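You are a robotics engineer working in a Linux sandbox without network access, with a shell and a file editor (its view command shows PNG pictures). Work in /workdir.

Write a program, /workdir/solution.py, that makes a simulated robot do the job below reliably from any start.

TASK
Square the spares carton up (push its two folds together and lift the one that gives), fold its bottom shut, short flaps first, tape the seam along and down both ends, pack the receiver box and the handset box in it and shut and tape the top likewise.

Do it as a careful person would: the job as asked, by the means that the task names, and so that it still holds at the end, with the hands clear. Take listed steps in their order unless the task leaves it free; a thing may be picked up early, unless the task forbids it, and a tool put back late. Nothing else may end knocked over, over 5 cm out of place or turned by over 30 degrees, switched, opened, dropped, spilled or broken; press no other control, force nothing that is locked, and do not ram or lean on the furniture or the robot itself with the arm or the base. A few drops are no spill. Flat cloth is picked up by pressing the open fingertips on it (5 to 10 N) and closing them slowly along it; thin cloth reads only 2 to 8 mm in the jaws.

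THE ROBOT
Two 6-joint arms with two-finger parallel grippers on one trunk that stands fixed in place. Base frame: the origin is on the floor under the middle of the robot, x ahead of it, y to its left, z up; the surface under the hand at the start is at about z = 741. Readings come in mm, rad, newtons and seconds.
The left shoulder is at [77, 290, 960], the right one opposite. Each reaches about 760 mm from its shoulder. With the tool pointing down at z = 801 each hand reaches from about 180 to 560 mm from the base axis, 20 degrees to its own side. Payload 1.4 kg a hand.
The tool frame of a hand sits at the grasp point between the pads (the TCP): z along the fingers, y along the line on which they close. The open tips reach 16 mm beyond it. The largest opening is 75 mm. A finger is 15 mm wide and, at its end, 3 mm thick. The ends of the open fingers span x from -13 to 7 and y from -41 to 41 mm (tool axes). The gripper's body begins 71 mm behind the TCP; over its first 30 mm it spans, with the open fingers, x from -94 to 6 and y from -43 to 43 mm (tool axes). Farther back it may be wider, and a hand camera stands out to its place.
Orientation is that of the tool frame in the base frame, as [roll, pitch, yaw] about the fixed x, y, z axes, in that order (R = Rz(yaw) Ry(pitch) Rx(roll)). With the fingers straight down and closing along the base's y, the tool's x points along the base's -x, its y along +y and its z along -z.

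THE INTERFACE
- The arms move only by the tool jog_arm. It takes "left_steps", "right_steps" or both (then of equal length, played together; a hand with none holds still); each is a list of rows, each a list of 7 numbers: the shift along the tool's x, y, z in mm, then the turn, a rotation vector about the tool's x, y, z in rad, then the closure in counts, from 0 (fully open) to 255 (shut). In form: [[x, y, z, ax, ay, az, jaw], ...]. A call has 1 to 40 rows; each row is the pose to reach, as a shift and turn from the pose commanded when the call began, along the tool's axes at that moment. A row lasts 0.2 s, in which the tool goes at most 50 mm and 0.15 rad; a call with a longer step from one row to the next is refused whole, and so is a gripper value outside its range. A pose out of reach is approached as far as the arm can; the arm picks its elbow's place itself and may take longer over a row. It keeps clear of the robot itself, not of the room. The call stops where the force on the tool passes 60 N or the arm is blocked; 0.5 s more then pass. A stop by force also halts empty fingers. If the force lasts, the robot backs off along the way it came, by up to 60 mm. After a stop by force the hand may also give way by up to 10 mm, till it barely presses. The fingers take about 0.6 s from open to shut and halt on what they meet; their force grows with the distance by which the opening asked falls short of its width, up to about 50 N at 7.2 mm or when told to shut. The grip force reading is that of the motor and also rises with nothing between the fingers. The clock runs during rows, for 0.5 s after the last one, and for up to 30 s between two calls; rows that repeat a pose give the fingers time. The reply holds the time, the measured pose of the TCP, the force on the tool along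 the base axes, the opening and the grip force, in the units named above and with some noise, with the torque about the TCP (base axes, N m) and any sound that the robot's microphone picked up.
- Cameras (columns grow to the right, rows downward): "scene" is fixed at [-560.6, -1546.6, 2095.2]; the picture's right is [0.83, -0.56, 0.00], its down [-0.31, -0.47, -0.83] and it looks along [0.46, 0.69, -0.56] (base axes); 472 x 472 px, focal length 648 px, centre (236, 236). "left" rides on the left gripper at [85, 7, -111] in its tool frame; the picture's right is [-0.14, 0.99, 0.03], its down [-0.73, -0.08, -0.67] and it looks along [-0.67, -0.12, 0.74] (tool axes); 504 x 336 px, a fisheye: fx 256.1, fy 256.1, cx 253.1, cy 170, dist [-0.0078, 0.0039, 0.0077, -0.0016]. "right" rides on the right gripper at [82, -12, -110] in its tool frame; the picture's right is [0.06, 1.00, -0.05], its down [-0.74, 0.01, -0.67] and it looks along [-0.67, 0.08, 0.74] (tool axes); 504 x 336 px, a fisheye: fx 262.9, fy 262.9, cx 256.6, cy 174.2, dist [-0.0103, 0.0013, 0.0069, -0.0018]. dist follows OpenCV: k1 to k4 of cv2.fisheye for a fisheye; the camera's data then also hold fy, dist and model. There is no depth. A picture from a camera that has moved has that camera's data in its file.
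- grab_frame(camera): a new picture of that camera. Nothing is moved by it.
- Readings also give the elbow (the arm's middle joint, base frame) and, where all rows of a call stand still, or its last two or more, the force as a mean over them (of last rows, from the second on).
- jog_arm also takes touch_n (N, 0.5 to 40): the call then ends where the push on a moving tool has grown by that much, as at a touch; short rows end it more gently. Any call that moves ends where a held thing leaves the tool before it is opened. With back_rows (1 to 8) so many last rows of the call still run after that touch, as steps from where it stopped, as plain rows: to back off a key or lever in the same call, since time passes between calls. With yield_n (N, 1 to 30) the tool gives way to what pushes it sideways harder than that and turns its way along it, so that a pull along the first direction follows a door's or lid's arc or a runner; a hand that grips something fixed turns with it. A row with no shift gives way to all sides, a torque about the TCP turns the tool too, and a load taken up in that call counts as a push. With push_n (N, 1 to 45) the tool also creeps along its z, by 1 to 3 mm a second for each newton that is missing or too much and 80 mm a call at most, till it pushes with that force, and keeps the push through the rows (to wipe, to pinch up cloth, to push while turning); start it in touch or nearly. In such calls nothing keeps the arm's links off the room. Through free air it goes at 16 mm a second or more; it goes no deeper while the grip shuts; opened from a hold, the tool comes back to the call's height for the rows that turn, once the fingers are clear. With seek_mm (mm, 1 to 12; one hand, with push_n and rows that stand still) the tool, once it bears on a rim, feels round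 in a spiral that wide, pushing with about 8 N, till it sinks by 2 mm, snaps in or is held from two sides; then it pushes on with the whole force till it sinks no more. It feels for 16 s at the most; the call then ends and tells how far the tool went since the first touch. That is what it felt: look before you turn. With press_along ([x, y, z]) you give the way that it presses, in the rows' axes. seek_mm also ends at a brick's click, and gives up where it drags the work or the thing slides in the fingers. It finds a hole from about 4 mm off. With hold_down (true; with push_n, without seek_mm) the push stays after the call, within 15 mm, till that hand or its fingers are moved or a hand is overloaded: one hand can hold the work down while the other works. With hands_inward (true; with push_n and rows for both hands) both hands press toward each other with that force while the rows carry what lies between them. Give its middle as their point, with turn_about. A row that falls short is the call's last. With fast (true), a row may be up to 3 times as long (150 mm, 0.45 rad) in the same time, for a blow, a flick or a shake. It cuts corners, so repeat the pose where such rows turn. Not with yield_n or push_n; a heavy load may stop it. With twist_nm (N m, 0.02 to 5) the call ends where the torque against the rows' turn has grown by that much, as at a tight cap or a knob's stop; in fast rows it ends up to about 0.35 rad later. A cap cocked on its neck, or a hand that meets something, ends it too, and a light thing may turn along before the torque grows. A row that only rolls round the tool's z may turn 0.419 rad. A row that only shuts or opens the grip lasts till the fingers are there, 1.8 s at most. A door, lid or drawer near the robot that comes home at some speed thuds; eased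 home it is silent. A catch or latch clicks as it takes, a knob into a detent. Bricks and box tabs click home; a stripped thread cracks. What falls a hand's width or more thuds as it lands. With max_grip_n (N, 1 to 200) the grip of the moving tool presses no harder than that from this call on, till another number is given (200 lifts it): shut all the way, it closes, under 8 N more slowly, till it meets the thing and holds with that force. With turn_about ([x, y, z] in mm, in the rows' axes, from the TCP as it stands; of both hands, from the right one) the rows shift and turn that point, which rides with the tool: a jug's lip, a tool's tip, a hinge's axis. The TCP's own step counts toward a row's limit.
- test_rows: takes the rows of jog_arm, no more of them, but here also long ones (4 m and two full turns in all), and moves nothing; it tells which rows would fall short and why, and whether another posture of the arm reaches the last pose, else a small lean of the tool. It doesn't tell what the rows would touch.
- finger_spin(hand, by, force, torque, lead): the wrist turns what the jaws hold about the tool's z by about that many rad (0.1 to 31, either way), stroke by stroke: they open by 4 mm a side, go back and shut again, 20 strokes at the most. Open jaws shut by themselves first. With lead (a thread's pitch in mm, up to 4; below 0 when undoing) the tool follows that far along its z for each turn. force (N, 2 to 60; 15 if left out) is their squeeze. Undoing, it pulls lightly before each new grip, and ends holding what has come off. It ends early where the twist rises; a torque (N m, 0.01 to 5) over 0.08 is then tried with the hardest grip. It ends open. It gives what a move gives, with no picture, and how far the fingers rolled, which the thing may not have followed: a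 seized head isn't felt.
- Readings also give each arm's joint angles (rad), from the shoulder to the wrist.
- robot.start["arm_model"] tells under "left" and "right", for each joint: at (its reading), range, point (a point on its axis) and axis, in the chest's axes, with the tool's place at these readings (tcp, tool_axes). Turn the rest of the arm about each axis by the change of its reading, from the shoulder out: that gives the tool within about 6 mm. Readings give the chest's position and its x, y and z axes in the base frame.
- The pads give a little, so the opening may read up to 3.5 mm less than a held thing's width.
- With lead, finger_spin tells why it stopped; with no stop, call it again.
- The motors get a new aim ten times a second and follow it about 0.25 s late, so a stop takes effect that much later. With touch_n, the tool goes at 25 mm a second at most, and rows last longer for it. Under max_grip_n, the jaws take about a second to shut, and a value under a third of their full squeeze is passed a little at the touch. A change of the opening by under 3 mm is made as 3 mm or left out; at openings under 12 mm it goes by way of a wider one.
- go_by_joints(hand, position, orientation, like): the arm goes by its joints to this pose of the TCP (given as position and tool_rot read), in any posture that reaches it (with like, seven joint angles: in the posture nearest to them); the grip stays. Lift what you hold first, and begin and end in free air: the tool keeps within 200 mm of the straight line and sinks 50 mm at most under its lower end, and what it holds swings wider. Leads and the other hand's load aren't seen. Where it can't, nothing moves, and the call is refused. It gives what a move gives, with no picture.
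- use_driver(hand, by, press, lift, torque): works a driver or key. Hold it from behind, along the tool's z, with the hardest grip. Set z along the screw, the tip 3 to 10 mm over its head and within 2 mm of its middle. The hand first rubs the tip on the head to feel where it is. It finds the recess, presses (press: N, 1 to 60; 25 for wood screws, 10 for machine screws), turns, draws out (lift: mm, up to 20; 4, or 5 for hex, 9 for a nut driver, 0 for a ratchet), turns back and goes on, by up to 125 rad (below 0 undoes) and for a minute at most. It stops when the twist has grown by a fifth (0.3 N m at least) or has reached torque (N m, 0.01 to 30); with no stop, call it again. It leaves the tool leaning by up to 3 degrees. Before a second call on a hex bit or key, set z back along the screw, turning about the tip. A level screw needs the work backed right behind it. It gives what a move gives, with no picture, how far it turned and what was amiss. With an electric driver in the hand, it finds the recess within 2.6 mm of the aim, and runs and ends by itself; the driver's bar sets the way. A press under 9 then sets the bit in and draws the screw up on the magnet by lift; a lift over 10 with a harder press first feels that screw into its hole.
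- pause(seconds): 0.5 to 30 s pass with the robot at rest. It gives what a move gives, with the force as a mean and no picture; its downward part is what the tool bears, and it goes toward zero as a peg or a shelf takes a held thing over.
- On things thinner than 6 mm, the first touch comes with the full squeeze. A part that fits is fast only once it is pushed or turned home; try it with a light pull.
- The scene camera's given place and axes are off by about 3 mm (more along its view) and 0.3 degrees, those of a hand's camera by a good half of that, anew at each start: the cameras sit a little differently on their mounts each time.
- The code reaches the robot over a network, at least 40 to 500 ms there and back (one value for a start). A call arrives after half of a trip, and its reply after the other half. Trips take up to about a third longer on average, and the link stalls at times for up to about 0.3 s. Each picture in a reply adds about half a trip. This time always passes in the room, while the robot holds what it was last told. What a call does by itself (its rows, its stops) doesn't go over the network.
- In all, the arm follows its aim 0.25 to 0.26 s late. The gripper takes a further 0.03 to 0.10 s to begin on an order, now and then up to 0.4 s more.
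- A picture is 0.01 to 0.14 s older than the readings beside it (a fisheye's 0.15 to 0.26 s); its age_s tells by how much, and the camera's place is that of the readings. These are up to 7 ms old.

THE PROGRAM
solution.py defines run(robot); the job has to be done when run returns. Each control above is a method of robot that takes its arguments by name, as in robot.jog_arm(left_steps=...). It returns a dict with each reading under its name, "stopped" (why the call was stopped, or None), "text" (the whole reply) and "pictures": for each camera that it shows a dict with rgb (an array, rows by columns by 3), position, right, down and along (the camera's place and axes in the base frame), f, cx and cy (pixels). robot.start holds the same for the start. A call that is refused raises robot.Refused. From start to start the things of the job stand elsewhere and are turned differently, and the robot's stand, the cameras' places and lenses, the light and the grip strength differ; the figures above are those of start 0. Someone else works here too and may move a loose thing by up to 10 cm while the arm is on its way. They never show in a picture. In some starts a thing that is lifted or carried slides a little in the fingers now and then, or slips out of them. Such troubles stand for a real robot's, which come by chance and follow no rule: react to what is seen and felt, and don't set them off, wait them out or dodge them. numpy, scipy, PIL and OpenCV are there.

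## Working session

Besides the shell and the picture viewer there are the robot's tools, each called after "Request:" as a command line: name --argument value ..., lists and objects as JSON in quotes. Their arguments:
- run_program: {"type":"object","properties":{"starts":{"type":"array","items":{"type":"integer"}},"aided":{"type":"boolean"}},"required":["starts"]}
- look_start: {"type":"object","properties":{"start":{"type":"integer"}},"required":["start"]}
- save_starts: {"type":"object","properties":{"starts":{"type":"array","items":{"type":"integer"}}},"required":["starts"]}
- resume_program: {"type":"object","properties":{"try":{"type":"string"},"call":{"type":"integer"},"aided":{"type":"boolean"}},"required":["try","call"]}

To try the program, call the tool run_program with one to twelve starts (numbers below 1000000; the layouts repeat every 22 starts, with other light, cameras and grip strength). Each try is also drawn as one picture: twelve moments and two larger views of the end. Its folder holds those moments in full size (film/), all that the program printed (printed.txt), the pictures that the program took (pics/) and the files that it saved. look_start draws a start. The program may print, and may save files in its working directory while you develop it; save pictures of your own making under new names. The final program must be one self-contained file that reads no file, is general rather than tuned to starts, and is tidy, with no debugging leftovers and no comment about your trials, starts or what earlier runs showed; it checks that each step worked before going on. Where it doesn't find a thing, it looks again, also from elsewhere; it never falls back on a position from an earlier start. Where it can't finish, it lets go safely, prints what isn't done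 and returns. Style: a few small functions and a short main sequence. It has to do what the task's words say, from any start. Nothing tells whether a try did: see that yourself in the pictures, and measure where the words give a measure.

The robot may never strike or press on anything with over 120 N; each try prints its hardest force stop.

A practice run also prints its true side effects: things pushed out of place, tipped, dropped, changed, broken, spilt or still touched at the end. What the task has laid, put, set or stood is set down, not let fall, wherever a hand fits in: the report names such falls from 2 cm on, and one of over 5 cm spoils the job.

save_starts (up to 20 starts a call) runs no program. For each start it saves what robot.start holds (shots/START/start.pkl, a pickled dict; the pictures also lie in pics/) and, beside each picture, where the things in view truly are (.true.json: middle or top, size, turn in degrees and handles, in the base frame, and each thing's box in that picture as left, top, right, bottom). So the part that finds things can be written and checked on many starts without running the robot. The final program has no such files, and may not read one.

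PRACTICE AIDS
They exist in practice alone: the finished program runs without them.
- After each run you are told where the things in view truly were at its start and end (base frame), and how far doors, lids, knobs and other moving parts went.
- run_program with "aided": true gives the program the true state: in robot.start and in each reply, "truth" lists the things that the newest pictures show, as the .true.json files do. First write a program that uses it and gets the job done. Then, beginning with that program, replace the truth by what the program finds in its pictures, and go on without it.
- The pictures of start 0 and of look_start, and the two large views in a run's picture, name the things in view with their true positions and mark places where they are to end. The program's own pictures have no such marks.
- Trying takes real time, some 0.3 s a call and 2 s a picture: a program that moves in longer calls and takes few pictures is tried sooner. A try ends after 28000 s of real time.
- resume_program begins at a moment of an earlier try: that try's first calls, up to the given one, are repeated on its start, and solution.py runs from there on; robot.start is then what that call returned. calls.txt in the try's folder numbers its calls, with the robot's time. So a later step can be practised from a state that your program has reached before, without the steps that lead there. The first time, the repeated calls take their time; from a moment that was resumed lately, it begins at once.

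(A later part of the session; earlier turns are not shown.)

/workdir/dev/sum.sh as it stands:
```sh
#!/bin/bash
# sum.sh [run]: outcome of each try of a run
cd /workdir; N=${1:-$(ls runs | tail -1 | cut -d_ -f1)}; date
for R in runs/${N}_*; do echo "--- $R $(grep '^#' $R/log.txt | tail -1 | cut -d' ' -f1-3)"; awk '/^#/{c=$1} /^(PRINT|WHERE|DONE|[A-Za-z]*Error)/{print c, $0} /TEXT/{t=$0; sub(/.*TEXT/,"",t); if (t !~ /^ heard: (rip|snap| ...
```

Request:
run_program --starts '[25,47,71,76,77,79,80,82,83,84,86,87]' --aided true

```text
start 25: the program ran to its end; ended at 1873 s after 747 calls; force stops 0; side effects: none; picture: runs/095_start25/film.png
truly, at the start (base frame, mm): spares carton middle [496.0, -247.0, 746.0], turned -101.0 degrees; receiver box middle [484.0, -4.0, 762.0], turned -72.0 degrees; spares carton inside top [452.0, -239.0, 818.0], turned -101.0 degrees; handset box middle [613.0, 4.0, 759.0], turned 144.0 degrees; spares carton front bottom flap middle [411.0, -231.0, 746.0], turned to 0.0 degrees (shut 90.0, open 0.0); spares carton left bottom flap middle [421.0, -202.0, 752.0], turned to 0.0 degrees (shut 90.0, open 0.0); spares carton back bottom flap middle [385.0, -368.0, 755.0], turned to 0.0 degrees (shut 90.0, open 0.0); spares carton right bottom flap middle [383.0, -399.0, 748.0], turned to -0.0 degrees (shut 90.0, open 0.0); spares carton left wall middle [502.0, -217.0, 752.0], turned to 2.0 degrees (shut 90.0, open 0.0); spares carton back wall middle [470.0, -384.0, 755.0], turned to 178.0 degrees (shut 90.0, open 0.0); spares carton left top flap middle [583.0, -233.0, 752.0], turned to 0.0 degrees (shut 90.0, open 0.0); spares carton front top flap middle [581.0, -263.0, 746.0], turned to 0.0 degrees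 (shut 90.0, open 0.0); spares carton back top flap middle [555.0, -401.0, 755.0], turned to 0.0 degrees (shut 90.0, open 0.0)
truly, at the end (base frame, mm): spares carton middle [540.0, -47.0, 57.0], turned -22.0 degrees; receiver box middle [540.0, -139.0, 60.0], turned -33.0 degrees; spares carton inside top [513.0, -114.0, 12.0], turned -22.0 degrees; handset box middle [538.0, -122.0, 27.0], turned -157.0 degrees
truly, parts that move: spares carton front bottom flap turns from 90 (shut) to 0 (open) degrees: 0 at the start, -0.8 to 90.5 on the way, 90 at the end; spares carton left bottom flap turns from 90 (shut) to 0 (open) degrees: 0 at the start, 0 to 159.9 on the way, 89.7 at the end; spares carton back bottom flap turns from 90 (shut) to 0 (open) degrees: 0 at the start, 0 to 90.6 on the way, 90.1 at the end; spares carton right bottom flap turns from 90 (shut) to 0 (open) degrees: -0 at the start, -0 to 147 on the way, 89.7 at the end; spares carton left wall turns from 90 (shut) to 0 (open) degrees: 2 at the start, 2 to 135 on the way, 91 at the end; spares carton back wall turns from 90 (shut) to 0 (open) degrees: 178 at the start, 45 to 178 on the way, 89 at the end; spares carton left top flap turns from 90 (shut) to 0 (open) degrees: 0 at the start, -67 to 159.6 on the way, 96.9 at the end; spares carton front top flap turns from 90 (shut) to 0 (open) degrees: 0 at the start, -10.9 to 5.1 on the way, -1.3 at the end

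start 47: the program ran to its end; ended at 1231 s after 455 calls; force stops 0; side effects: none; picture: runs/095_start47/film.png
truly, at the start (base frame, mm): spares carton middle [496.0, -247.0, 746.0], turned -101.0 degrees; receiver box middle [484.0, -4.0, 762.0], turned -72.0 degrees; spares carton inside top [452.0, -239.0, 818.0], turned -101.0 degrees; handset box middle [613.0, 4.0, 759.0], turned 144.0 degrees; spares carton back bottom flap middle [385.0, -368.0, 755.0], turned to 0.0 degrees (shut 90.0, open 0.0); spares carton front bottom flap middle [411.0, -231.0, 746.0], turned to 0.0 degrees (shut 90.0, open 0.0); spares carton left bottom flap middle [421.0, -202.0, 752.0], turned to 0.0 degrees (shut 90.0, open 0.0); spares carton back wall middle [470.0, -384.0, 755.0], turned to 178.0 degrees (shut 90.0, open 0.0); spares carton left wall middle [502.0, -217.0, 752.0], turned to 2.0 degrees (shut 90.0, open 0.0); spares carton back top flap middle [555.0, -401.0, 755.0], turned to 0.0 degrees (shut 90.0, open 0.0); spares carton front top flap middle [581.0, -263.0, 746.0], turned to 0.0 degrees (shut 90.0, open 0.0); spares carton left top flap middle [583.0, -233.0, 752.0], turned to 0.0 degrees (shut 90.0, open 0.0)
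truly, at the end (base frame, mm): spares carton middle [515.0, -43.0, 797.0], turned -35.0 degrees; blue tape gun middle [590.0, -671.0, 773.0], turned -15.0 degrees
truly, parts that move: spares carton back bottom flap turns from 90 (shut) to 0 (open) degrees: 0 at the start, 0 to 90.7 on the way, 90 at the end; spares carton front bottom flap turns from 90 (shut) to 0 (open) degrees: 0 at the start, -0.9 to 90.5 on the way, 90 at the end; spares carton left bottom flap turns from 90 (shut) to 0 (open) degrees: 0 at the start, 0 to 162.4 on the way, 89.7 at the end; spares carton back wall turns from 90 (shut) to 0 (open) degrees: 178 at the start, 45 to 178 on the way, 88.9 at the end; spares carton left wall turns from 90 (shut) to 0 (open) degrees: 2 at the start, 2 to 135 on the way, 91.1 at the end; spares carton back top flap turns from 90 (shut) to 0 (open) degrees: 0 at the start, -12.7 to 90.4 on the way, 90.3 at the end; spares carton front top flap turns from 90 (shut) to 0 (open) degrees: 0 at the start, -10.5 to 90.4 on the way, 90.3 at the end; spares carton left top flap turns from 90 (shut) to 0 (open) degrees: 0 at the start, -71.8 to 148.3 on the way, 90.2 at the end

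start 71: the program ran to its end; ended at 1507 s after 527 calls; force stops 0; side effects: none; picture: runs/095_start71/film.png
truly, at the start (base frame, mm): spares carton middle [544.0, -252.0, 740.0], turned -98.0 degrees; receiver box middle [484.0, -12.0, 757.0], turned 19.0 degrees; spares carton inside top [500.0, -245.0, 811.0], turned -98.0 degrees; handset box middle [663.0, 89.0, 754.0], turned -134.0 degrees; spares carton front bottom flap middle [459.0, -240.0, 740.0], turned to 0.0 degrees (shut 90.0, open 0.0); spares carton left bottom flap middle [467.0, -210.0, 746.0], turned to 0.0 degrees (shut 90.0, open 0.0); spares carton back bottom flap middle [439.0, -378.0, 749.0], turned to 0.0 degrees (shut 90.0, open 0.0); spares carton left wall middle [548.0, -222.0, 746.0], turned to 2.0 degrees (shut 90.0, open 0.0); spares carton back wall middle [524.0, -390.0, 749.0], turned to 178.0 degrees (shut 90.0, open 0.0); spares carton left top flap middle [630.0, -234.0, 746.0], turned to 0.0 degrees (shut 90.0, open 0.0); spares carton front top flap middle [630.0, -264.0, 740.0], turned to 0.0 degrees (shut 90.0, open 0.0); spares carton back top flap middle [610.0, -402.0, 749.0], turned to 0.0 degrees (shut 90.0, open 0.0)
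truly, at the end (base frame, mm): spares carton middle [508.0, -38.0, 790.0], turned -37.0 degrees; blue tape gun middle [636.0, -653.0, 767.0], turned -19.0 degrees
truly, parts that move: spares carton front bottom flap turns from 90 (shut) to 0 (open) degrees: 0 at the start, -0.7 to 90.5 on the way, 90 at the end; spares carton left bottom flap turns from 90 (shut) to 0 (open) degrees: 0 at the start, 0 to 154.7 on the way, 89.7 at the end; spares carton back bottom flap turns from 90 (shut) to 0 (open) degrees: 0 at the start, 0 to 90.4 on the way, 90 at the end; spares carton left wall turns from 90 (shut) to 0 (open) degrees: 2 at the start, 2 to 135 on the way, 89 at the end; spares carton back wall turns from 90 (shut) to 0 (open) degrees: 178 at the start, 45 to 178 on the way, 91 at the end; spares carton left top flap turns from 90 (shut) to 0 (open) degrees: 0 at the start, -81.3 to 146.5 on the way, 90.2 at the end; spares carton front top flap turns from 90 (shut) to 0 (open) degrees: 0 at the start, -8.6 to 90.3 on the way, 90.3 at the end; spares carton back top flap turns from 90 (shut) to 0 (open) degrees: 0 at the start, -12.1 to 90.4 on the way, 90.3 at the end

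start 76: the program ran to its end; ended at 1418 s after 562 calls; force stops 0; side effects: none; picture: runs/095_start76/film.png
truly, at the start (base frame, mm): spares carton middle [491.0, -192.0, 737.0], turned -87.0 degrees; receiver box middle [450.0, 197.0, 755.0], turned -121.0 degrees; spares carton inside top [446.0, -194.0, 809.0], turned -87.0 degrees; handset box middle [440.0, 0.0, 751.0], turned -95.0 degrees; spares carton back bottom flap middle [412.0, -337.0, 746.0], turned to 0.0 degrees (shut 90.0, open 0.0); spares carton back wall middle [499.0, -332.0, 746.0], turned to 178.0 degrees (shut 90.0, open 0.0); spares carton front bottom flap middle [404.0, -197.0, 737.0], turned to 0.0 degrees (shut 90.0, open 0.0); blue tape gun middle [560.0, -631.0, 764.0], turned 49.0 degrees
truly, at the end (base frame, mm): spares carton middle [509.0, -37.0, 788.0], turned -34.0 degrees; blue tape gun middle [573.0, -635.0, 764.0], turned 46.0 degrees
truly, parts that move: spares carton back bottom flap turns from 90 (shut) to 0 (open) degrees: 0 at the start, 0 to 90.4 on the way, 90 at the end; spares carton back wall turns from 90 (shut) to 0 (open) degrees: 178 at the start, 45 to 178 on the way, 92.8 at the end; spares carton front bottom flap turns from 90 (shut) to 0 (open) degrees: 0 at the start, -0.7 to 90.4 on the way, 90 at the end; spares carton left bottom flap turns from 90 (shut) to 0 (open) degrees: 0 at the start, 0 to 154 on the way, 89.7 at the end; spares carton left wall turns from 90 (shut) to 0 (open) degrees: 2 at the start, 2 to 135 on the way, 87.2 at the end; spares carton back top flap turns from 90 (shut) to 0 (open) degrees: 0 at the start, -12.1 to 90.4 on the way, 90.3 at the end; spares carton front top flap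 turns from 90 (shut) to 0 (open) degrees: 0 at the start, -10.9 to 90.3 on the way, 90.3 at the end; spares carton left top flap turns from 90 (shut) to 0 (open) degrees: 0 at the start, -74.7 to 146.1 on the way, 90 at the end

start 77: the program ran to its end; ended at 1255 s after 442 calls; force stops 0; side effects: none; picture: runs/095_start77/film.png
truly, at the start (base frame, mm): spares carton middle [513.0, -141.0, 742.0], turned -122.0 degrees; receiver box middle [459.0, 185.0, 758.0], turned -13.0 degrees; spares carton inside top [476.0, -117.0, 813.0], turned -122.0 degrees; handset box middle [582.0, 79.0, 755.0], turned 7.0 degrees; spares carton back bottom flap middle [366.0, -214.0, 750.0], turned to 0.0 degrees (shut 90.0, open 0.0); spares carton right bottom flap middle [353.0, -241.0, 744.0], turned to -0.0 degrees (shut 90.0, open 0.0); spares carton back wall middle [439.0, -259.0, 750.0], turned to 178.0 degrees (shut 90.0, open 0.0); spares carton front bottom flap middle [440.0, -95.0, 742.0], turned to 0.0 degrees (shut 90.0, open 0.0); spares carton left bottom flap middle [460.0, -72.0, 748.0], turned to 0.0 degrees (shut 90.0, open 0.0); spares carton back top flap middle [512.0, -305.0, 750.0], turned to 0.0 degrees (shut 90.0, open 0.0); spares carton left wall middle [530.0, -116.0, 748.0], turned to 2.0 degrees (shut 90.0, open 0.0); spares carton front top flap middle [587.0, -187.0, 742.0], turned to 0.0 degrees (shut 90.0, open 0.0); spares carton left top flap middle [599.0, -159.0, 748.0], turned to 0.0 degrees (shut 90.0, open 0.0)
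truly, at the end (base frame, mm): spares carton middle [512.0, -36.0, 792.0], turned -35.0 degrees; blue tape gun middle [606.0, -516.0, 769.0], turned -9.0 degrees; spares carton back wall middle [429.0, -154.0, 792.0], turned to 90.2 degrees (shut 90.0, open 0.0); spares carton right wall middle [554.0, -153.0, 792.0], turned to 89.8 degrees (shut 90.0, open 0.0); spares carton back top flap middle [450.0, -124.0, 843.0], turned to 90.5 degrees (shut 90.0, open 0.0); spares carton back bottom flap middle [450.0, -124.0, 742.0], turned to 90.0 degrees (shut 90.0, open 0.0); spares carton front top flap middle [491.0, -65.0, 843.0], turned to 90.5 degrees (shut 90.0, open 0.0)
truly, parts that move: spares carton back bottom flap turns from 90 (shut) to 0 (open) degrees: 0 at the start, 0 to 90.6 on the way, 90 at the end; spares carton right bottom flap turns from 90 (shut) to 0 (open) degrees: -0 at the start, -0 to 154.1 on the way, 89.7 at the end; spares carton back wall turns from 90 (shut) to 0 (open) degrees: 178 at the start, 45 to 178 on the way, 90.2 at the end; spares carton front bottom flap turns from 90 (shut) to 0 (open) degrees: 0 at the start, -0.7 to 90.6 on the way, 90 at the end; spares carton left bottom flap turns from 90 (shut) to 0 (open) degrees: 0 at the start, 0 to 154.8 on the way, 89.7 at the end; spares carton back top flap turns from 90 (shut) to 0 (open) degrees: 0 at the start, -12.9 to 90.5 on the way, 90.5 at the end; spares carton left wall turns from 90 (shut) to 0 (open) degrees: 2 at the start, 2 to 135 on the way, 89.8 at the end; spares carton front top flap turns from 90 (shut) to 0 (open) degrees: 0 at the start, -10.1 to 90.5 on the way, 90.5 at the end

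start 79: the program ran to its end; ended at 1452 s after 551 calls; force stops 0; side effects: none; picture: runs/095_start79/film.png
truly, at the start (base frame, mm): spares carton middle [424.0, -281.0, 746.0], turned 25.0 degrees; receiver box middle [518.0, -39.0, 761.0], turned 68.0 degrees; spares carton inside top [442.0, -321.0, 817.0], turned 25.0 degrees; handset box middle [356.0, -39.0, 758.0], turned -100.0 degrees; spares carton left wall middle [396.0, -293.0, 752.0], turned to 2.0 degrees (shut 90.0, open 0.0); spares carton left top flap middle [362.0, -218.0, 752.0], turned to 0.0 degrees (shut 90.0, open 0.0); spares carton front top flap middle [388.0, -202.0, 746.0], turned to 0.0 degrees (shut 90.0, open 0.0); spares carton left bottom flap middle [431.0, -368.0, 752.0], turned to 0.0 degrees (shut 90.0, open 0.0); spares carton front bottom flap middle [460.0, -359.0, 746.0], turned to 0.0 degrees (shut 90.0, open 0.0); spares carton back wall middle [551.0, -222.0, 754.0], turned to 178.0 degrees (shut 90.0, open 0.0); spares carton back top flap middle [515.0, -144.0, 754.0], turned to 0.0 degrees (shut 90.0, open 0.0); spares carton back bottom flap middle [587.0, -301.0, 754.0], turned to 0.0 degrees (shut 90.0, open 0.0); spares carton right top flap middle [544.0, -135.0, 748.0], turned to -0.0 degrees (shut 90.0, open 0.0); blue tape gun middle [443.0, -619.0, 773.0], turned 30.0 degrees
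truly, at the end (base frame, mm): spares carton middle [512.0, -38.0, 796.0], turned -37.0 degrees; blue tape gun middle [445.0, -624.0, 773.0], turned 30.0 degrees
truly, parts that move: spares carton left wall turns from 90 (shut) to 0 (open) degrees: 2 at the start, 2 to 135 on the way, 90.8 at the end; spares carton left top flap turns from 90 (shut) to 0 (open) degrees: 0 at the start, -65 to 149.8 on the way, 90.7 at the end; spares carton front top flap turns from 90 (shut) to 0 (open) degrees: 0 at the start, -9.5 to 90.4 on the way, 90.4 at the end; spares carton left bottom flap turns from 90 (shut) to 0 (open) degrees: 0 at the start, 0 to 146.9 on the way, 89.7 at the end; spares carton front bottom flap turns from 90 (shut) to 0 (open) degrees: 0 at the start, -0.7 to 90.4 on the way, 90 at the end; spares carton back wall turns from 90 (shut) to 0 (open) degrees: 178 at the start, 45 to 178 on the way, 89.2 at the end; spares carton back top flap turns from 90 (shut) to 0 (open) degrees: 0 at the start, -12.4 to 90.4 on the way, 90.4 at the end; spares carton back bottom flap turns from 90 (shut) to 0 (open) degrees: 0 at the start, 0 to 90.4 on the way, 90 at the end

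start 80: the program ran to its end; ended at 1343 s after 500 calls; force stops 0; side effects: none; picture: runs/095_start80/film.png
truly, at the start (base frame, mm): spares carton middle [425.0, -78.0, 734.0], turned -108.0 degrees; receiver box middle [475.0, 101.0, 751.0], turned -59.0 degrees; spares carton inside top [383.0, -64.0, 806.0], turned -108.0 degrees; handset box middle [638.0, 96.0, 748.0], turned -160.0 degrees; spares carton back wall middle [383.0, -211.0, 743.0], turned to 178.0 degrees (shut 90.0, open 0.0); spares carton back bottom flap middle [300.0, -185.0, 743.0], turned to 0.0 degrees (shut 90.0, open 0.0); spares carton front bottom flap middle [343.0, -51.0, 734.0], turned to 0.0 degrees (shut 90.0, open 0.0); spares carton left wall middle [434.0, -49.0, 740.0], turned to 2.0 degrees (shut 90.0, open 0.0); spares carton left bottom flap middle [356.0, -24.0, 740.0], turned to 0.0 degrees (shut 90.0, open 0.0); spares carton back top flap middle [465.0, -237.0, 743.0], turned to 0.0 degrees (shut 90.0, open 0.0); spares carton front top flap middle [507.0, -104.0, 734.0], turned to 0.0 degrees (shut 90.0, open 0.0); spares carton left top flap middle [513.0, -74.0, 740.0], turned to 0.0 degrees (shut 90.0, open 0.0); blue tape gun middle [472.0, -540.0, 761.0], turned 44.0 degrees
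truly, at the end (base frame, mm): spares carton middle [507.0, -26.0, 785.0], turned -40.0 degrees; blue tape gun middle [478.0, -537.0, 761.0], turned 45.0 degrees
truly, parts that move: spares carton back wall turns from 90 (shut) to 0 (open) degrees: 178 at the start, 45 to 178 on the way, 91.8 at the end; spares carton back bottom flap turns from 90 (shut) to 0 (open) degrees: 0 at the start, 0 to 90.4 on the way, 90 at the end; spares carton front bottom flap turns from 90 (shut) to 0 (open) degrees: 0 at the start, -0.5 to 90.5 on the way, 90 at the end; spares carton left wall turns from 90 (shut) to 0 (open) degrees: 2 at the start, 2 to 135 on the way, 88.2 at the end; spares carton left bottom flap turns from 90 (shut) to 0 (open) degrees: 0 at the start, 0 to 156.1 on the way, 89.7 at the end; spares carton back top flap turns from 90 (shut) to 0 (open) degrees: 0 at the start, -12.1 to 90.4 on the way, 90.3 at the end; spares carton front top flap turns from 90 (shut) to 0 (open) degrees: 0 at the start, -10.3 to 90.3 on the way, 90.3 at the end; spares carton left top flap turns from 90 (shut) to 0 (open) degrees: 0 at the start, -74.7 to 148.9 on the way, 90.3 at the end

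start 82: the program ran to its end; ended at 1417 s after 526 calls; force stops 0; side effects: none; picture: runs/095_start82/film.png
truly, at the start (base frame, mm): spares carton middle [378.0, -114.0, 748.0], turned -26.0 degrees; receiver box middle [277.0, 82.0, 764.0], turned 80.0 degrees; spares carton inside top [359.0, -154.0, 819.0], turned -26.0 degrees; handset box middle [429.0, 195.0, 761.0], turned -11.0 degrees; spares carton left bottom flap middle [316.0, -176.0, 754.0], turned to 0.0 degrees (shut 90.0, open 0.0); spares carton left top flap middle [387.0, -27.0, 754.0], turned to 0.0 degrees (shut 90.0, open 0.0); spares carton front bottom flap middle [341.0, -192.0, 748.0], turned to 0.0 degrees (shut 90.0, open 0.0); spares carton left wall middle [351.0, -101.0, 754.0], turned to 2.0 degrees (shut 90.0, open 0.0); spares carton front top flap middle [416.0, -36.0, 748.0], turned to 0.0 degrees (shut 90.0, open 0.0); spares carton back bottom flap middle [467.0, -252.0, 756.0], turned to 0.0 degrees (shut 90.0, open 0.0); spares carton back wall middle [505.0, -175.0, 756.0], turned to 178.0 degrees (shut 90.0, open 0.0); spares carton back top flap middle [542.0, -97.0, 756.0], turned to 0.0 degrees (shut 90.0, open 0.0); blue tape gun middle [580.0, -513.0, 775.0], turned 46.0 degrees
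truly, at the end (base frame, mm): spares carton middle [509.0, -30.0, 798.0], turned -36.0 degrees; blue tape gun middle [581.0, -510.0, 775.0], turned 47.0 degrees; spares carton right wall middle [550.0, -150.0, 798.0], turned to 88.3 degrees (shut 90.0, open 0.0); spares carton right top flap middle [521.0, -129.0, 845.0], turned to 90.5 degrees (shut 90.0, open 0.0); spares carton back wall middle [427.0, -148.0, 798.0], turned to 91.7 degrees (shut 90.0, open 0.0); spares carton back top flap middle [449.0, -120.0, 849.0], turned to 90.4 degrees (shut 90.0, open 0.0); spares carton right bottom flap middle [521.0, -129.0, 751.0], turned to 89.7 degrees (shut 90.0, open 0.0)
truly, parts that move: spares carton left bottom flap turns from 90 (shut) to 0 (open) degrees: 0 at the start, 0 to 158.5 on the way, 89.7 at the end; spares carton left top flap turns from 90 (shut) to 0 (open) degrees: 0 at the start, -70.9 to 151.4 on the way, 91.5 at the end; spares carton front bottom flap turns from 90 (shut) to 0 (open) degrees: 0 at the start, -1.3 to 90.6 on the way, 90 at the end; spares carton left wall turns from 90 (shut) to 0 (open) degrees: 2 at the start, 2 to 135 on the way, 88.3 at the end; spares carton front top flap turns from 90 (shut) to 0 (open) degrees: 0 at the start, -9.2 to 90.4 on the way, 90.4 at the end; spares carton back bottom flap turns from 90 (shut) to 0 (open) degrees: 0 at the start, 0 to 90.5 on the way, 90 at the end; spares carton back wall turns from 90 (shut) to 0 (open) degrees: 178 at the start, 45 to 178 on the way, 91.7 at the end; spares carton back top flap turns from 90 (shut) to 0 (open) degrees: 0 at the start, -11.7 to 90.5 on the way, 90.4 at the end

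start 83: the program ran to its end; ended at 1308 s after 500 calls; force stops 0; side effects: none; picture: runs/095_start83/film.png
truly, at the start (base frame, mm): spares carton middle [468.0, -112.0, 748.0], turned -122.0 degrees; receiver box middle [656.0, 91.0, 764.0], turned 177.0 degrees; spares carton inside top [430.0, -89.0, 820.0], turned -122.0 degrees; handset box middle [401.0, 180.0, 761.0], turned 81.0 degrees; blue tape gun middle [503.0, -539.0, 775.0], turned 76.0 degrees; spares carton right wall middle [378.0, -257.0, 750.0], turned to 2.0 degrees (shut 90.0, open 0.0); spares carton right bottom flap middle [308.0, -213.0, 750.0], turned to -0.0 degrees (shut 90.0, open 0.0); spares carton back wall middle [394.0, -231.0, 757.0], turned to 178.0 degrees (shut 90.0, open 0.0); spares carton back top flap middle [467.0, -277.0, 757.0], turned to 0.0 degrees (shut 90.0, open 0.0); spares carton back bottom flap middle [321.0, -186.0, 757.0], turned to 0.0 degrees (shut 90.0, open 0.0)
truly, at the end (base frame, mm): spares carton middle [507.0, -37.0, 799.0], turned -35.0 degrees; blue tape gun middle [506.0, -535.0, 775.0], turned 77.0 degrees
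truly, parts that move: spares carton right wall turns from 90 (shut) to 0 (open) degrees: 2 at the start, 2 to 102 on the way, 88.1 at the end; spares carton right bottom flap turns from 90 (shut) to 0 (open) degrees: -0 at the start, -0 to 154.9 on the way, 89.7 at the end; spares carton back wall turns from 90 (shut) to 0 (open) degrees: 178 at the start, 45 to 178 on the way, 91.9 at the end; spares carton back top flap turns from 90 (shut) to 0 (open) degrees: 0 at the start, -11.4 to 90.4 on the way, 90.3 at the end; spares carton back bottom flap turns from 90 (shut) to 0 (open) degrees: 0 at the start, 0 to 90.4 on the way, 90 at the end; spares carton front bottom flap turns from 90 (shut) to 0 (open) degrees: 0 at the start, -0.7 to 90.4 on the way, 90 at the end; spares carton front top flap turns from 90 (shut) to 0 (open) degrees: 0 at the start, -10 to 90.4 on the way, 90.4 at the end; spares carton left wall turns from 90 (shut) to 0 (open) degrees: 2 at the start, 2 to 135 on the way, 88.1 at the end

start 84: the program ran to its end; ended at 1171 s after 442 calls; force stops 0; side effects: none; picture: runs/095_start84/film.png
truly, at the start (base frame, mm): spares carton middle [400.0, -87.0, 737.0], turned -86.0 degrees; receiver box middle [541.0, 118.0, 754.0], turned 78.0 degrees; spares carton inside top [355.0, -90.0, 808.0], turned -86.0 degrees; handset box middle [370.0, 162.0, 751.0], turned 178.0 degrees; spares carton back bottom flap middle [322.0, -232.0, 745.0], turned to 0.0 degrees (shut 90.0, open 0.0); spares carton front bottom flap middle [314.0, -93.0, 737.0], turned to 0.0 degrees (shut 90.0, open 0.0); spares carton left bottom flap middle [316.0, -62.0, 743.0], turned to 0.0 degrees (shut 90.0, open 0.0); spares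 carton back wall middle [408.0, -227.0, 745.0], turned to 178.0 degrees (shut 90.0, open 0.0); spares carton left wall middle [398.0, -57.0, 743.0], turned to 2.0 degrees (shut 90.0, open 0.0); spares carton back top flap middle [494.0, -222.0, 745.0], turned to 0.0 degrees (shut 90.0, open 0.0); spares carton front top flap middle [486.0, -82.0, 737.0], turned to 0.0 degrees (shut 90.0, open 0.0); spares carton left top flap middle [480.0, -52.0, 743.0], turned to 0.0 degrees (shut 90.0, open 0.0)
truly, at the end (base frame, mm): spares carton middle [512.0, -41.0, 787.0], turned -37.0 degrees; blue tape gun middle [562.0, -541.0, 764.0], turned 60.0 degrees
truly, parts that move: spares carton back bottom flap turns from 90 (shut) to 0 (open) degrees: 0 at the start, 0 to 90.4 on the way, 90 at the end; spares carton front bottom flap turns from 90 (shut) to 0 (open) degrees: 0 at the start, -0.5 to 90.4 on the way, 90 at the end; spares carton left bottom flap turns from 90 (shut) to 0 (open) degrees: 0 at the start, 0 to 150.1 on the way, 89.7 at the end; spares carton back wall turns from 90 (shut) to 0 (open) degrees: 178 at the start, 45 to 178 on the way, 88.9 at the end; spares carton left wall turns from 90 (shut) to 0 (open) degrees: 2 at the start, 2 to 135 on the way, 91.1 at the end; spares carton back top flap turns from 90 (shut) to 0 (open) degrees: 0 at the start, -12.7 to 90.5 on the way, 90.4 at the end; spares carton front top flap turns from 90 (shut) to 0 (open) degrees: 0 at the start, -9.5 to 90.4 on the way, 90.4 at the end; spares carton left top flap turns from 90 (shut) to 0 (open) degrees: 0 at the start, -73.6 to 152.4 on the way, 92.2 at the end

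start 86: the program ran to its end; ended at 1179 s after 447 calls; force stops 0; side effects: none; picture: runs/095_start86/film.png
truly, at the start (base frame, mm): spares carton middle [493.0, -108.0, 747.0], turned -78.0 degrees; receiver box middle [354.0, 100.0, 763.0], turned -170.0 degrees; spares carton inside top [449.0, -117.0, 819.0], turned -78.0 degrees; handset box middle [568.0, 137.0, 760.0], turned -28.0 degrees; spares carton front bottom flap middle [408.0, -126.0, 747.0], turned to 0.0 degrees (shut 90.0, open 0.0); spares carton left bottom flap middle [406.0, -95.0, 754.0], turned to 0.0 degrees (shut 90.0, open 0.0); spares carton back bottom flap middle [437.0, -263.0, 756.0], turned to 0.0 degrees (shut 90.0, open 0.0); spares carton right bottom flap middle [447.0, -291.0, 750.0], turned to -0.0 degrees (shut 90.0, open 0.0); spares carton left wall middle [486.0, -79.0, 754.0], turned to 2.0 degrees (shut 90.0, open 0.0); spares carton back wall middle [521.0, -245.0, 756.0], turned to 178.0 degrees (shut 90.0, open 0.0); spares carton right wall middle [527.0, -275.0, 750.0], turned to 2.0 degrees (shut 90.0, open 0.0); spares carton left top flap middle [567.0, -62.0, 754.0], turned to 0.0 degrees (shut 90.0, open 0.0); spares carton front top flap middle [577.0, -90.0, 747.0], turned to 0.0 degrees (shut 90.0, open 0.0); spares carton back top flap middle [606.0, -227.0, 756.0], turned to 0.0 degrees (shut 90.0, open 0.0); spares carton right top flap middle [608.0, -258.0, 750.0], turned to -0.0 degrees (shut 90.0, open 0.0); blue tape gun middle [646.0, -397.0, 775.0], turned 20.0 degrees
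truly, at the end (base frame, mm): spares carton middle [510.0, -37.0, 798.0], turned -39.0 degrees; blue tape gun middle [649.0, -398.0, 775.0], turned 19.0 degrees; spares carton right wall middle [544.0, -156.0, 798.0], turned to 90.9 degrees (shut 90.0, open 0.0); spares carton right top flap middle [517.0, -133.0, 844.0], turned to 91.8 degrees (shut 90.0, open 0.0); spares carton back wall middle [419.0, -148.0, 798.0], turned to 89.1 degrees (shut 90.0, open 0.0); spares carton back top flap middle [441.0, -120.0, 848.0], turned to 90.5 degrees (shut 90.0, open 0.0); spares carton front top flap middle [488.0, -65.0, 848.0], turned to 90.4 degrees (shut 90.0, open 0.0); spares carton left top flap middle [413.0, -52.0, 843.0], turned to 92.9 degrees (shut 90.0, open 0.0)
truly, parts that move: spares carton front bottom flap turns from 90 (shut) to 0 (open) degrees: 0 at the start, -0.7 to 90.5 on the way, 90 at the end; spares carton left bottom flap turns from 90 (shut) to 0 (open) degrees: 0 at the start, 0 to 152.1 on the way, 89.7 at the end; spares carton back bottom flap turns from 90 (shut) to 0 (open) degrees: 0 at the start, 0 to 90.5 on the way, 90 at the end; spares carton right bottom flap turns from 90 (shut) to 0 (open) degrees: -0 at the start, -0 to 153.9 on the way, 89.7 at the end; spares carton left wall turns from 90 (shut) to 0 (open) degrees: 2 at the start, 2 to 135 on the way, 90.9 at the end; spares carton back wall turns from 90 (shut) to 0 (open) degrees: 178 at the start, 45 to 178 on the way, 89.1 at the end; spares carton right wall turns from 90 (shut) to 0 (open) degrees: 2 at the start, 2 to 135 on the way, 90.9 at the end; spares carton left top flap turns from 90 (shut) to 0 (open) degrees: 0 at the start, -72.8 to 152.5 on the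 way, 92.9 at the end

start 87: the program ran to its end; ended at 1448 s after 584 calls; force stops 0; side effects: none; picture: runs/095_start87/film.png
truly, at the start (base frame, mm): spares carton middle [469.0, -154.0, 746.0], turned -85.0 degrees; receiver box middle [401.0, 78.0, 762.0], turned -115.0 degrees; spares carton inside top [424.0, -158.0, 817.0], turned -85.0 degrees; handset box middle [555.0, 38.0, 759.0], turned 174.0 degrees; spares carton front bottom flap middle [383.0, -162.0, 746.0], turned to 0.0 degrees (shut 90.0, open 0.0); spares carton left bottom flap middle [384.0, -132.0, 752.0], turned to 0.0 degrees (shut 90.0, open 0.0); spares carton back bottom flap middle [395.0, -301.0, 754.0], turned to 0.0 degrees (shut 90.0, open 0.0); spares carton left wall middle [466.0, -124.0, 752.0], turned to 2.0 degrees (shut 90.0, open 0.0); spares carton back wall middle [481.0, -294.0, 754.0], turned to 178.0 degrees (shut 90.0, open 0.0); spares carton left top flap middle [548.0, -117.0, 752.0], turned to 0.0 degrees (shut 90.0, open 0.0); spares carton front top flap middle [555.0, -147.0, 746.0], turned to 0.0 degrees (shut 90.0, open 0.0); spares carton back top flap middle [567.0, -286.0, 754.0], turned to 0.0 degrees (shut 90.0, open 0.0); blue tape gun middle [459.0, -598.0, 773.0], turned 51.0 degrees
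truly, at the end (base frame, mm): spares carton middle [509.0, -42.0, 796.0], turned -35.0 degrees; blue tape gun middle [474.0, -606.0, 773.0], turned 50.0 degrees
truly, parts that move: spares carton front bottom flap turns from 90 (shut) to 0 (open) degrees: 0 at the start, -1.1 to 90.5 on the way, 90 at the end; spares carton left bottom flap turns from 90 (shut) to 0 (open) degrees: 0 at the start, 0 to 156.5 on the way, 89.7 at the end; spares carton back bottom flap turns from 90 (shut) to 0 (open) degrees: 0 at the start, 0 to 90.5 on the way, 90.3 at the end; spares carton left wall turns from 90 (shut) to 0 (open) degrees: 2 at the start, 2 to 135 on the way, 88.3 at the end; spares carton back wall turns from 90 (shut) to 0 (open) degrees: 178 at the start, 45 to 178 on the way, 91.7 at the end; spares carton left top flap turns from 90 (shut) to 0 (open) degrees: 0 at the start, -81.2 to 153.9 on the way, 92.9 at the end; spares carton front top flap turns from 90 (shut) to 0 (open) degrees: 0 at the start, -8.7 to 90.4 on the way, 90.4 at the end; spares carton back top flap turns from 90 (shut) to 0 (open) degrees: 0 at the start, -13.7 to 90.5 on the way, 90.4 at the end
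```

```bash
cd /workdir; dev/sum.sh 095 | grep -v "stops so far: [0-9]*, the hardest at [0-9]* N$" | cut -c1-200 | head -120
```

```text
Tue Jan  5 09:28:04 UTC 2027
--- runs/095_start25 #745 see_carton 1873
#271 PRINT Trouble: the carton does not slide.
#271 WHERE slide:raise Trouble("the carton does not slide")
#485 PRINT Trouble: the long flap sticks.
#485 WHERE fold_three_flaps:fold_long_flap(rig, top, 0) fold_long_flap:check(folded, "the long flap sticks")
#569 fold_long_fl  heard: thud, thud, thud, thud
#570 PRINT Trouble: the long flap sticks.
#570 WHERE fold_three_flaps:fold_long_flap(rig, top, 0) fold_long_flap:check(folded, "the long flap sticks")
#627 PRINT Trouble: the carton does not look as it should.
#627 WHERE fold_three_flaps:if see_flaps(rig, top)[0] < -5: see_flaps:return see_carton(rig, lambda *angles: standing(top, *angles see_carton:raise Trouble("the carton does not look as it should")
#686 PRINT Trouble: the carton does not look as it should.
#686 WHERE fold_three_flaps:if see_flaps(rig, top)[0] < -5: see_flaps:return see_carton(rig, lambda *angles: standing(top, *angles see_carton:raise Trouble("the carton does not look as it should")
#745 PRINT Trouble: the carton does not look as it should.
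#745 WHERE fold_three_flaps:if see_flaps(rig, top)[0] < -5: see_flaps:return see_carton(rig, lambda *angles: standing(top, *angles see_carton:raise Trouble("the carton does not look as it should")
--- runs/095_start47 #453 release 1230
#453 DONE
--- runs/095_start71 #525 release 1506
#57 carry  stopped in row 4 (left hand): the held thing left the tool; the commanded pose is now the measured one
#59 PRINT Trouble: a move was stopped.
#59 WHERE park:carry(rig, rig.left, box, free_spot(rig, box, near)) carry:rig.move({hand: hand.aim.shifted(70 * Z)})
#525 DONE
--- runs/095_start76 #560 release 1417
#424 PRINT Trouble: the tape gun sits badly in the fingers.
#424 WHERE tape:lay_tape(rig, top, seat) lay_tape:slip = seat_of_gun(rig) - seat seat_of_gun:r = _rih(rig); log('   SEAT', r); return r seat_of_gun:check(clarity > 0.6 and (abs(seat) < (20, 5, 13)).al
#560 DONE
--- runs/095_start77 #440 release 1254
#440 DONE
--- runs/095_start79 #549 release 1451
#423 PRINT Trouble: the tape gun has slipped in the fingers.
#423 WHERE tape:lay_tape(rig, top, seat) lay_tape:check(np.linalg.norm(slip) < 3.2, "the tape gun has slipped 
#549 DONE
--- runs/095_start80 #498 release 1342
#67 PRINT Trouble: the fingers do not get round the receiver box.
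#67 WHERE park:carry(rig, rig.left, box, free_spot(rig, box, near)) carry:take(rig, hand, thing, lambda: aims()[0]) take:check(hand.off() < 15, f"the fingers do not get round the {t
#498 DONE
--- runs/095_start82 #524 release 1416
#167 PRINT Trouble: the short flaps stick.
#167 WHERE fold_three_flaps:fold_short_flaps(rig, top) fold_short_flaps:check(not to_do, "the short flaps stick")
#524 DONE
--- runs/095_start83 #498 release 1307
#67 PRINT Trouble: the fingers do not get round the receiver box.
#67 WHERE park:carry(rig, rig.left, box, free_spot(rig, box, near)) carry:take(rig, hand, thing, lambda: aims()[0]) take:check(hand.off() < 15, f"the fingers do not get round the {t
#498 DONE
--- runs/095_start84 #440 release 1170
#440 DONE
--- runs/095_start86 #445 release 1178
#445 DONE
--- runs/095_start87 #582 release 1447
#292 lay_in  stopped in row 7 (left hand): the held thing left the tool; the commanded pose is now the measured one
#294 PRINT Trouble: a move was stopped.
#294 WHERE pack:lay_in(rig, box, 2 * before - 1) lay_in:rig.move({left: left.aim.shifted(210 * Z)})
#468 PRINT Trouble: the tape gun has slipped in the fingers.
#468 WHERE tape:lay_tape(rig, top, seat) lay_tape:check(np.linalg.norm(slip) < 3.2, "the tape gun has slipped 
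#582 DONE
```

View /workdir/runs/095_start25/film.png

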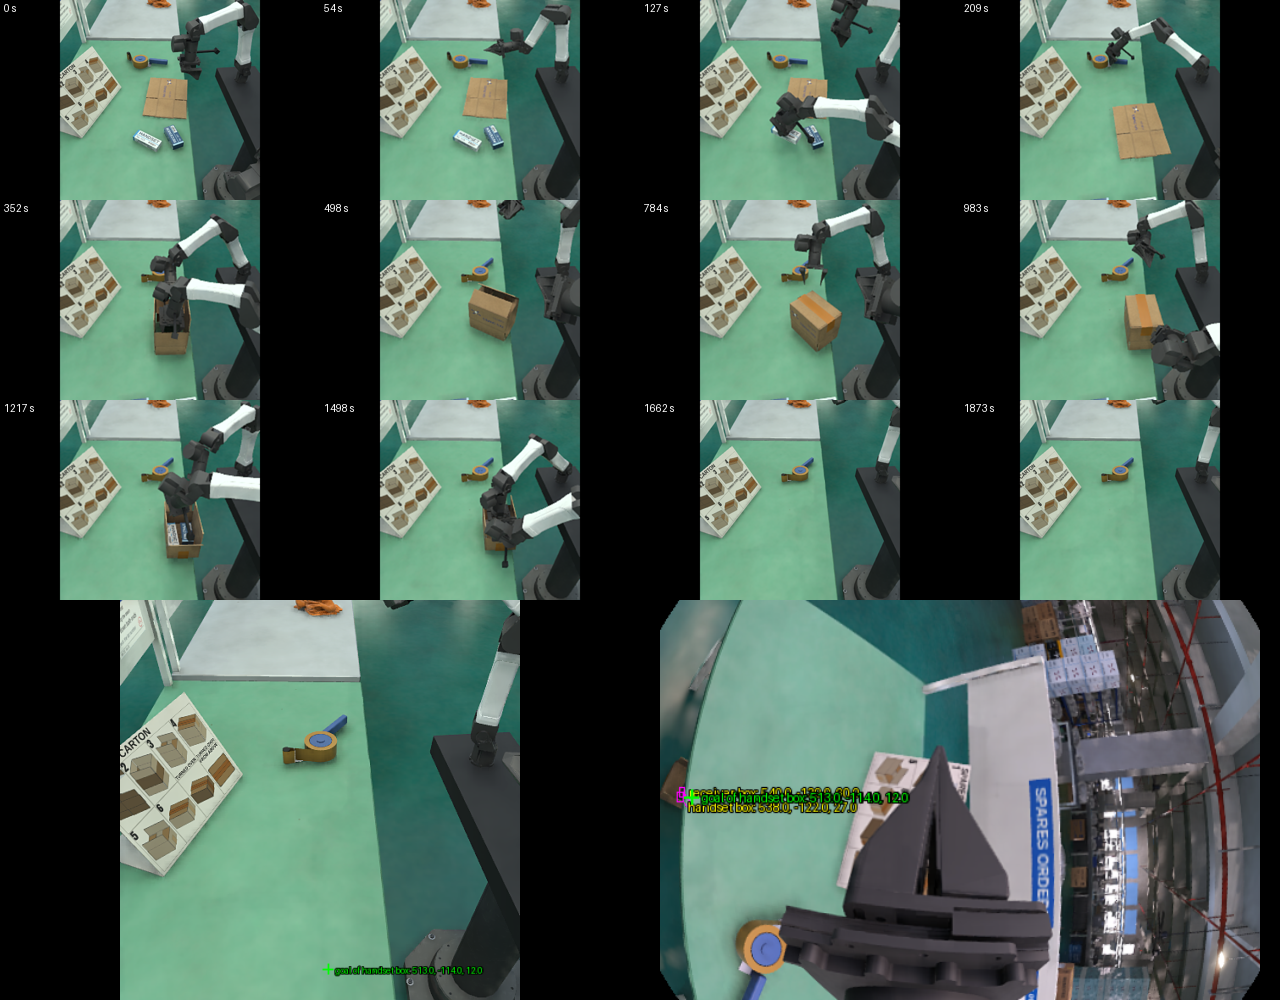

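```bash
cd /workdir; cat dev/show.sh; dev/show.sh 095_start25 445 492 | cut -c1-230
```

```text
#!/bin/bash
# show.sh run_prefix from to : log lines of these calls
cd /workdir; R=$(ls -d runs/$1* | head -1); awk -v a=$2 -v b=$3 '/^Traceback/{exit} /^#/{n=substr($1,2)+0} n>=a&&n<=b' $R/log.txt | sed 's/\. / /g; s/\.\]/]/g; s/  */ /g; s/\[ /[/g; s/, /,/g' | python3 -c "
import sys
old=set()
for l in sys.stdin:
    w=l.split()
    if l[0]==' ' and w and not w[0].isupper():
        n=[x for x in w if x not in old]; old=set(w)
        if n: print('   ',*n)
    else: print(l.rstrip()[:200])"
#446 see_carton 1208 L [430 206 1279] e [0 2 -1] w0 R [429 -174 1276] e [2 -1 -1] w0
 SEEN carton [453.2 3.4] -94.2 err [2.7 -0.6] -2.2 clarity 0.95
 SIZES [-36.2 0.7 -1.5]
#449 spread_long_ 1218 L [507 50 976] e [-1 1 1] w0 R [400 -43 976] e [0 -2 -4] w0
    lT=-33 lW=91 rT=-37 rW=91 spa[522,0,797]y-92t90 rec[418,-12,770]y-94t0 han[490,-11,767]y90t0
#450 spread_long_ 1222 L [528 -2 898] e [-3 -2 1] w0 f [4 -1 0] R [378 9 898] e [2 -2 1] w0 f [-4 1 0]
    bT=-13 fT=-11
#451 spread_long_ 1225 L [507 50 976] e [1 1 1] w0 R [400 -43 976] e [-1 1 -1] w0
#452 see_carton 1232 L [430 206 1279] e [1 1 -1] w0 R [429 -174 1276] e [-3 0 2] w0
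 SEEN carton [452.7 3.6] -94.1 err [2.2 -0.4] -2.1 clarity 0.94
 SIZES [-36.2 -0.2 -1.3]
#455 fold_short_f 1243 L [465 172 970] e [-3 0 0] w56 R [441 -165 970] e [-1 1 -2] w56
    lW=91 rW=91 blu[489,-554,773]y50t0
#456 fold_short_f 1245 L [464 162 884] e [-1 0 0] w56 R [441 -155 884] e [1 -1 0] w56
#457 fold_short_f 1253 L [456 49 844] e [-3 1 -8] w56 f [-1 0 -2] R [449 -42 844] e [-3 -6 -7] w56 f [0 0 -4]
    lT=103 rT=107 rec[417,-12,770]y-94t0
#458 overfold 1255 R [448 -58 837] e [-7 1 -5] w56 f [0 -2 -4]
    lT=104 rT=118
#459 overfold 1260 L [457 68 804] e [-1 6 -6] w56
    lT=151 rT=119
#460 overfold 1268 L [457 68 804] e [-1 6 -6] w56
#461 overfold 1271 L [457 68 804] e [-1 6 -6] w56
#462 overfold 1276 L [456 53 844] e [0 0 -1] w56
    lT=96
#463 overfold 1277 R [448 -58 844] e [1 4 7] w56
    rT=90
#464 overfold 1280 L [457 65 837] e [-3 4 -9] w56 f [0 1 -3]
    lT=121
#465 overfold 1286 R [448 -61 804] e [3 5 2] w56 f [-1 -4 -3]
    rT=140 rec[418,-12,769]y-94t0
#466 overfold 1295 R [448 -61 804] e [3 5 2] w56 f [-1 -4 -3]
#467 overfold 1298 R [448 -61 804] e [3 5 2] w56 f [-1 -4 -3]
#468 overfold 1302 R [449 -46 844] e [0 1 0] w56
    rT=97 rec[418,-12,770]y-94t0
#469 overfold 1304 L [457 65 844] e [-1 1 -1] w56
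    lT=98
#470 fold_short_f 1305 L [457 65 884] e [1 0 -1] w56 R [449 -46 884] e [-1 0 -1] w56
    lT=91 rT=85
#471 fold_short_f 1307 L [462 127 970] e [0 1 -1] w56 R [444 -120 970] e [2 2 -1] w56
#472 see_carton 1315 L [430 206 1279] e [-2 2 3] w0 R [429 -174 1276] e [-3 0 3] w0
 SEEN carton [453.1 5.7] -94.1 err [3.1 1.7] -2.4 clarity 0.95
 SIZES [42.7 1.1 -1.3]
#475 fold_long_fl 1325 L [393 171 956] e [-1 1 -2] w37
    lT=91 lW=91 rT=85 rW=91
#476 fold_long_fl 1327 L [388 102 896] e [-2 -1 1] w37
#477 fold_long_fl 1329 L [388 102 896] e [-1 -1 1] w3
#478 fold_long_fl 1333 L [395 -137 896] e [-15 -6 1] w3 f [7 -4 -3]
    spa[541,-112,797]y-46t90 rec[477,-196,770]y-47t0 han[527,-142,767]y137t0 blu[489,-554,773]y50t0
#479 gives 1335 L [395 -137 896] e [-12 -6 3] w2 f [7 -5 -14]
#480 gives 1338 L [411 -120 890] e [-16 -8 1] w3 f [3 -1 -12]
    bT=28
#481 gives 1340 L [425 -106 875] e [-17 -9 0] w3 f [2 2 -11]
    bT=55 rT=86
#482 fold_long_fl 1341 L [425 -106 875] e [-17 -9 -1] w3 f [2 2 -11]
#483 fold_long_fl 1345 L [395 -137 896] e [-15 -5 1] w3 f [8 -5 -4]
    bT=2 rT=85 rec[477,-195,770]y-48t0 han[527,-142,767]y136t0
#484 fold_long_fl 1348 L [413 81 896] e [-4 -1 2] w24
    bT=8 spa[527,-42,797]y-92t90 rec[422,-52,770]y-94t0 han[495,-52,767]y90t0
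#485 fold_long_fl 1351 L [413 136 986] e [1 2 0] w24
PRINT Trouble: the long flap sticks.
WHERE fold_three_flaps:fold_long_flap(rig,top,0) fold_long_flap:check(folded,"the long flap sticks")
#487 let_go 1352 L [414 138 986] e [1 1 1] w24
#488 let_go 1354 L [414 166 1012] e [0 0 -2] w24
#489 let_go 1355 R [426 -175 1280] e [-2 -2 2] w20
#490 let_go 1356 R [411 -197 1293] e [-4 0 4] w20
#491 look_round 1362 L [354 173 1001] e [1 1 2] w0 R [355 -141 998] e [0 0 -2] w0
```

```bash
cd /workdir; dev/show.sh 095_start25 553 571 | cut -c1-230;  dev/show.sh 095_start25 225 272 | grep -E "SEEN|shove" | cut -c1-200
```

```text
#553 overfold 1506 R [455 -102 804] e [4 4 2] w56 f [-1 -3 -3]
#554 overfold 1509 R [455 -102 804] e [4 4 2] w56 f [-1 -3 -3]
#555 overfold 1514 R [456 -87 844] e [0 1 -1] w56
    bT=6 lT=121 lW=91 rT=97 rW=91 spa[527,-42,797]y-92t90 rec[422,-52,770]y-94t0 han[495,-52,767]y90t0 blu[489,-554,773]y50t0
#556 overfold 1515 L [463 25 844] e [0 1 -3] w56
    lT=102
#557 fold_short_f 1516 L [463 25 884] e [1 0 0] w56 R [456 -87 884] e [0 0 -1] w56
    lT=97 rT=85
#558 fold_short_f 1519 L [467 87 970] e [0 0 -4] w56 R [451 -161 970] e [2 0 -2] w56
    blu[489,-554,773]y50t0
#559 see_carton 1526 L [430 206 1279] e [1 1 0] w0 R [429 -174 1276] e [0 2 -1] w0
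 SEEN carton [457.3 -37.2] -94.0 err [1.8 0.8] -2.1 clarity 0.96
 SIZES [49.5 7.1 -0.9]
#562 fold_long_fl 1536 L [397 128 956] e [1 -1 0] w35
    lT=97 lW=91 rW=91
#563 fold_long_fl 1538 L [392 59 896] e [-1 -2 1] w35
#564 fold_long_fl 1540 L [392 59 896] e [-1 -2 0] w3
#565 fold_long_fl 1544 L [395 -137 896] e [-18 -10 -1] w3 f [6 -2 -2]
    spa[538,-121,797]y-47t90 rec[470,-201,770]y-49t0 han[522,-150,767]y135t0 blu[489,-554,773]y50t0
#566 gives 1546 L [395 -137 896] e [-16 -10 2] w3 f [5 -2 -12]
    spa[537,-121,797]y-47t90 rec[470,-201,769]y-49t0
#567 fold_long_fl 1547 L [395 -137 896] e [-16 -10 2] w3 f [5 -2 -12]
#568 fold_long_fl 1549 L [395 -137 896] e [-18 -11 -1] w3 f [5 -2 -2]
    rec[470,-201,770]y-49t0
#569 fold_long_fl 1553 L [413 81 896] e [-1 1 3] w24 TEXT heard: thud,thud,thud,thud
    spa[540,-47,57]y-22t90 rec[540,-144,60]y-28t0 han[538,-122,27]y-157t0
#570 fold_long_fl 1555 L [413 136 986] e [2 1 0] w24
    rec[540,-139,60]y-33t0
PRINT Trouble: the long flap sticks.
WHERE fold_three_flaps:fold_long_flap(rig,top,0) fold_long_flap:check(folded,"the long flap sticks")
 SEEN carton [474.6 -101.1] -36.1 err [-0.4 0.9] -2.0 clarity 0.98
 SEEN carton [474.8 -101.6] -35.5 err [-0.2 0.4] -1.4 clarity 0.97
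#235 shove 638 L [435 13 950] e [-2 1 0] w75 R [515 -216 950] e [-1 -1 -1] w75
#236 shove 646 L [483 99 950] e [-1 1 -3] w75 R [437 -139 950] e [-1 -1 -2] w75
 SEEN carton [448.6 -50.5] -57.0 err [-25.4 13.5] -8.9 clarity 0.97
#240 shove 661 R [444 -171 950] e [0 -1 -1] w75
#241 shove 667 R [449 -156 950] e [0 -1 -1] w75
 SEEN carton [458.9 -52.1] -54.2 err [-18.6 13.4] -5.3 clarity 0.97
#245 shove 682 R [460 -173 950] e [0 -1 -2] w75
#246 shove 687 R [461 -157 950] e [-1 -1 -2] w75
 SEEN carton [465.5 -45.5] -53.3 err [-15 17] -2.4 clarity 0.97
#250 shove 702 R [469 -166 950] e [2 -1 1] w75
#251 shove 708 R [466 -154 950] e [-1 1 -3] w75
 SEEN carton [468 -45.3] -52.9 err [-13 17.2] -1.8 clarity 0.97
#255 shove 723 R [472 -166 950] e [2 1 -2] w75
#256 shove 728 R [468 -153 950] e [-1 0 -1] w75
 SEEN carton [471.1 -47.6] -53.6 err [-11.9 15.4] -2.0 clarity 0.97
#260 shove 743 R [474 -168 950] e [1 -2 -2] w75
#261 shove 749 R [468 -155 950] e [-1 -1 -1] w75
 SEEN carton [473.4 -48.3] -55.3 err [-12.1 14.7] -2.8 clarity 0.97
#265 shove 764 R [472 -169 950] e [-1 0 -2] w75
#266 shove 769 R [466 -155 950] e [0 -1 1] w75
 SEEN carton [476 -49.8] -57.7 err [-12.5 13.2] -4.0 clarity 0.97
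#270 shove 784 R [470 -171 950] e [1 -1 0] w75
#271 shove 790 R [462 -156 950] e [0 -1 -2] w75
```

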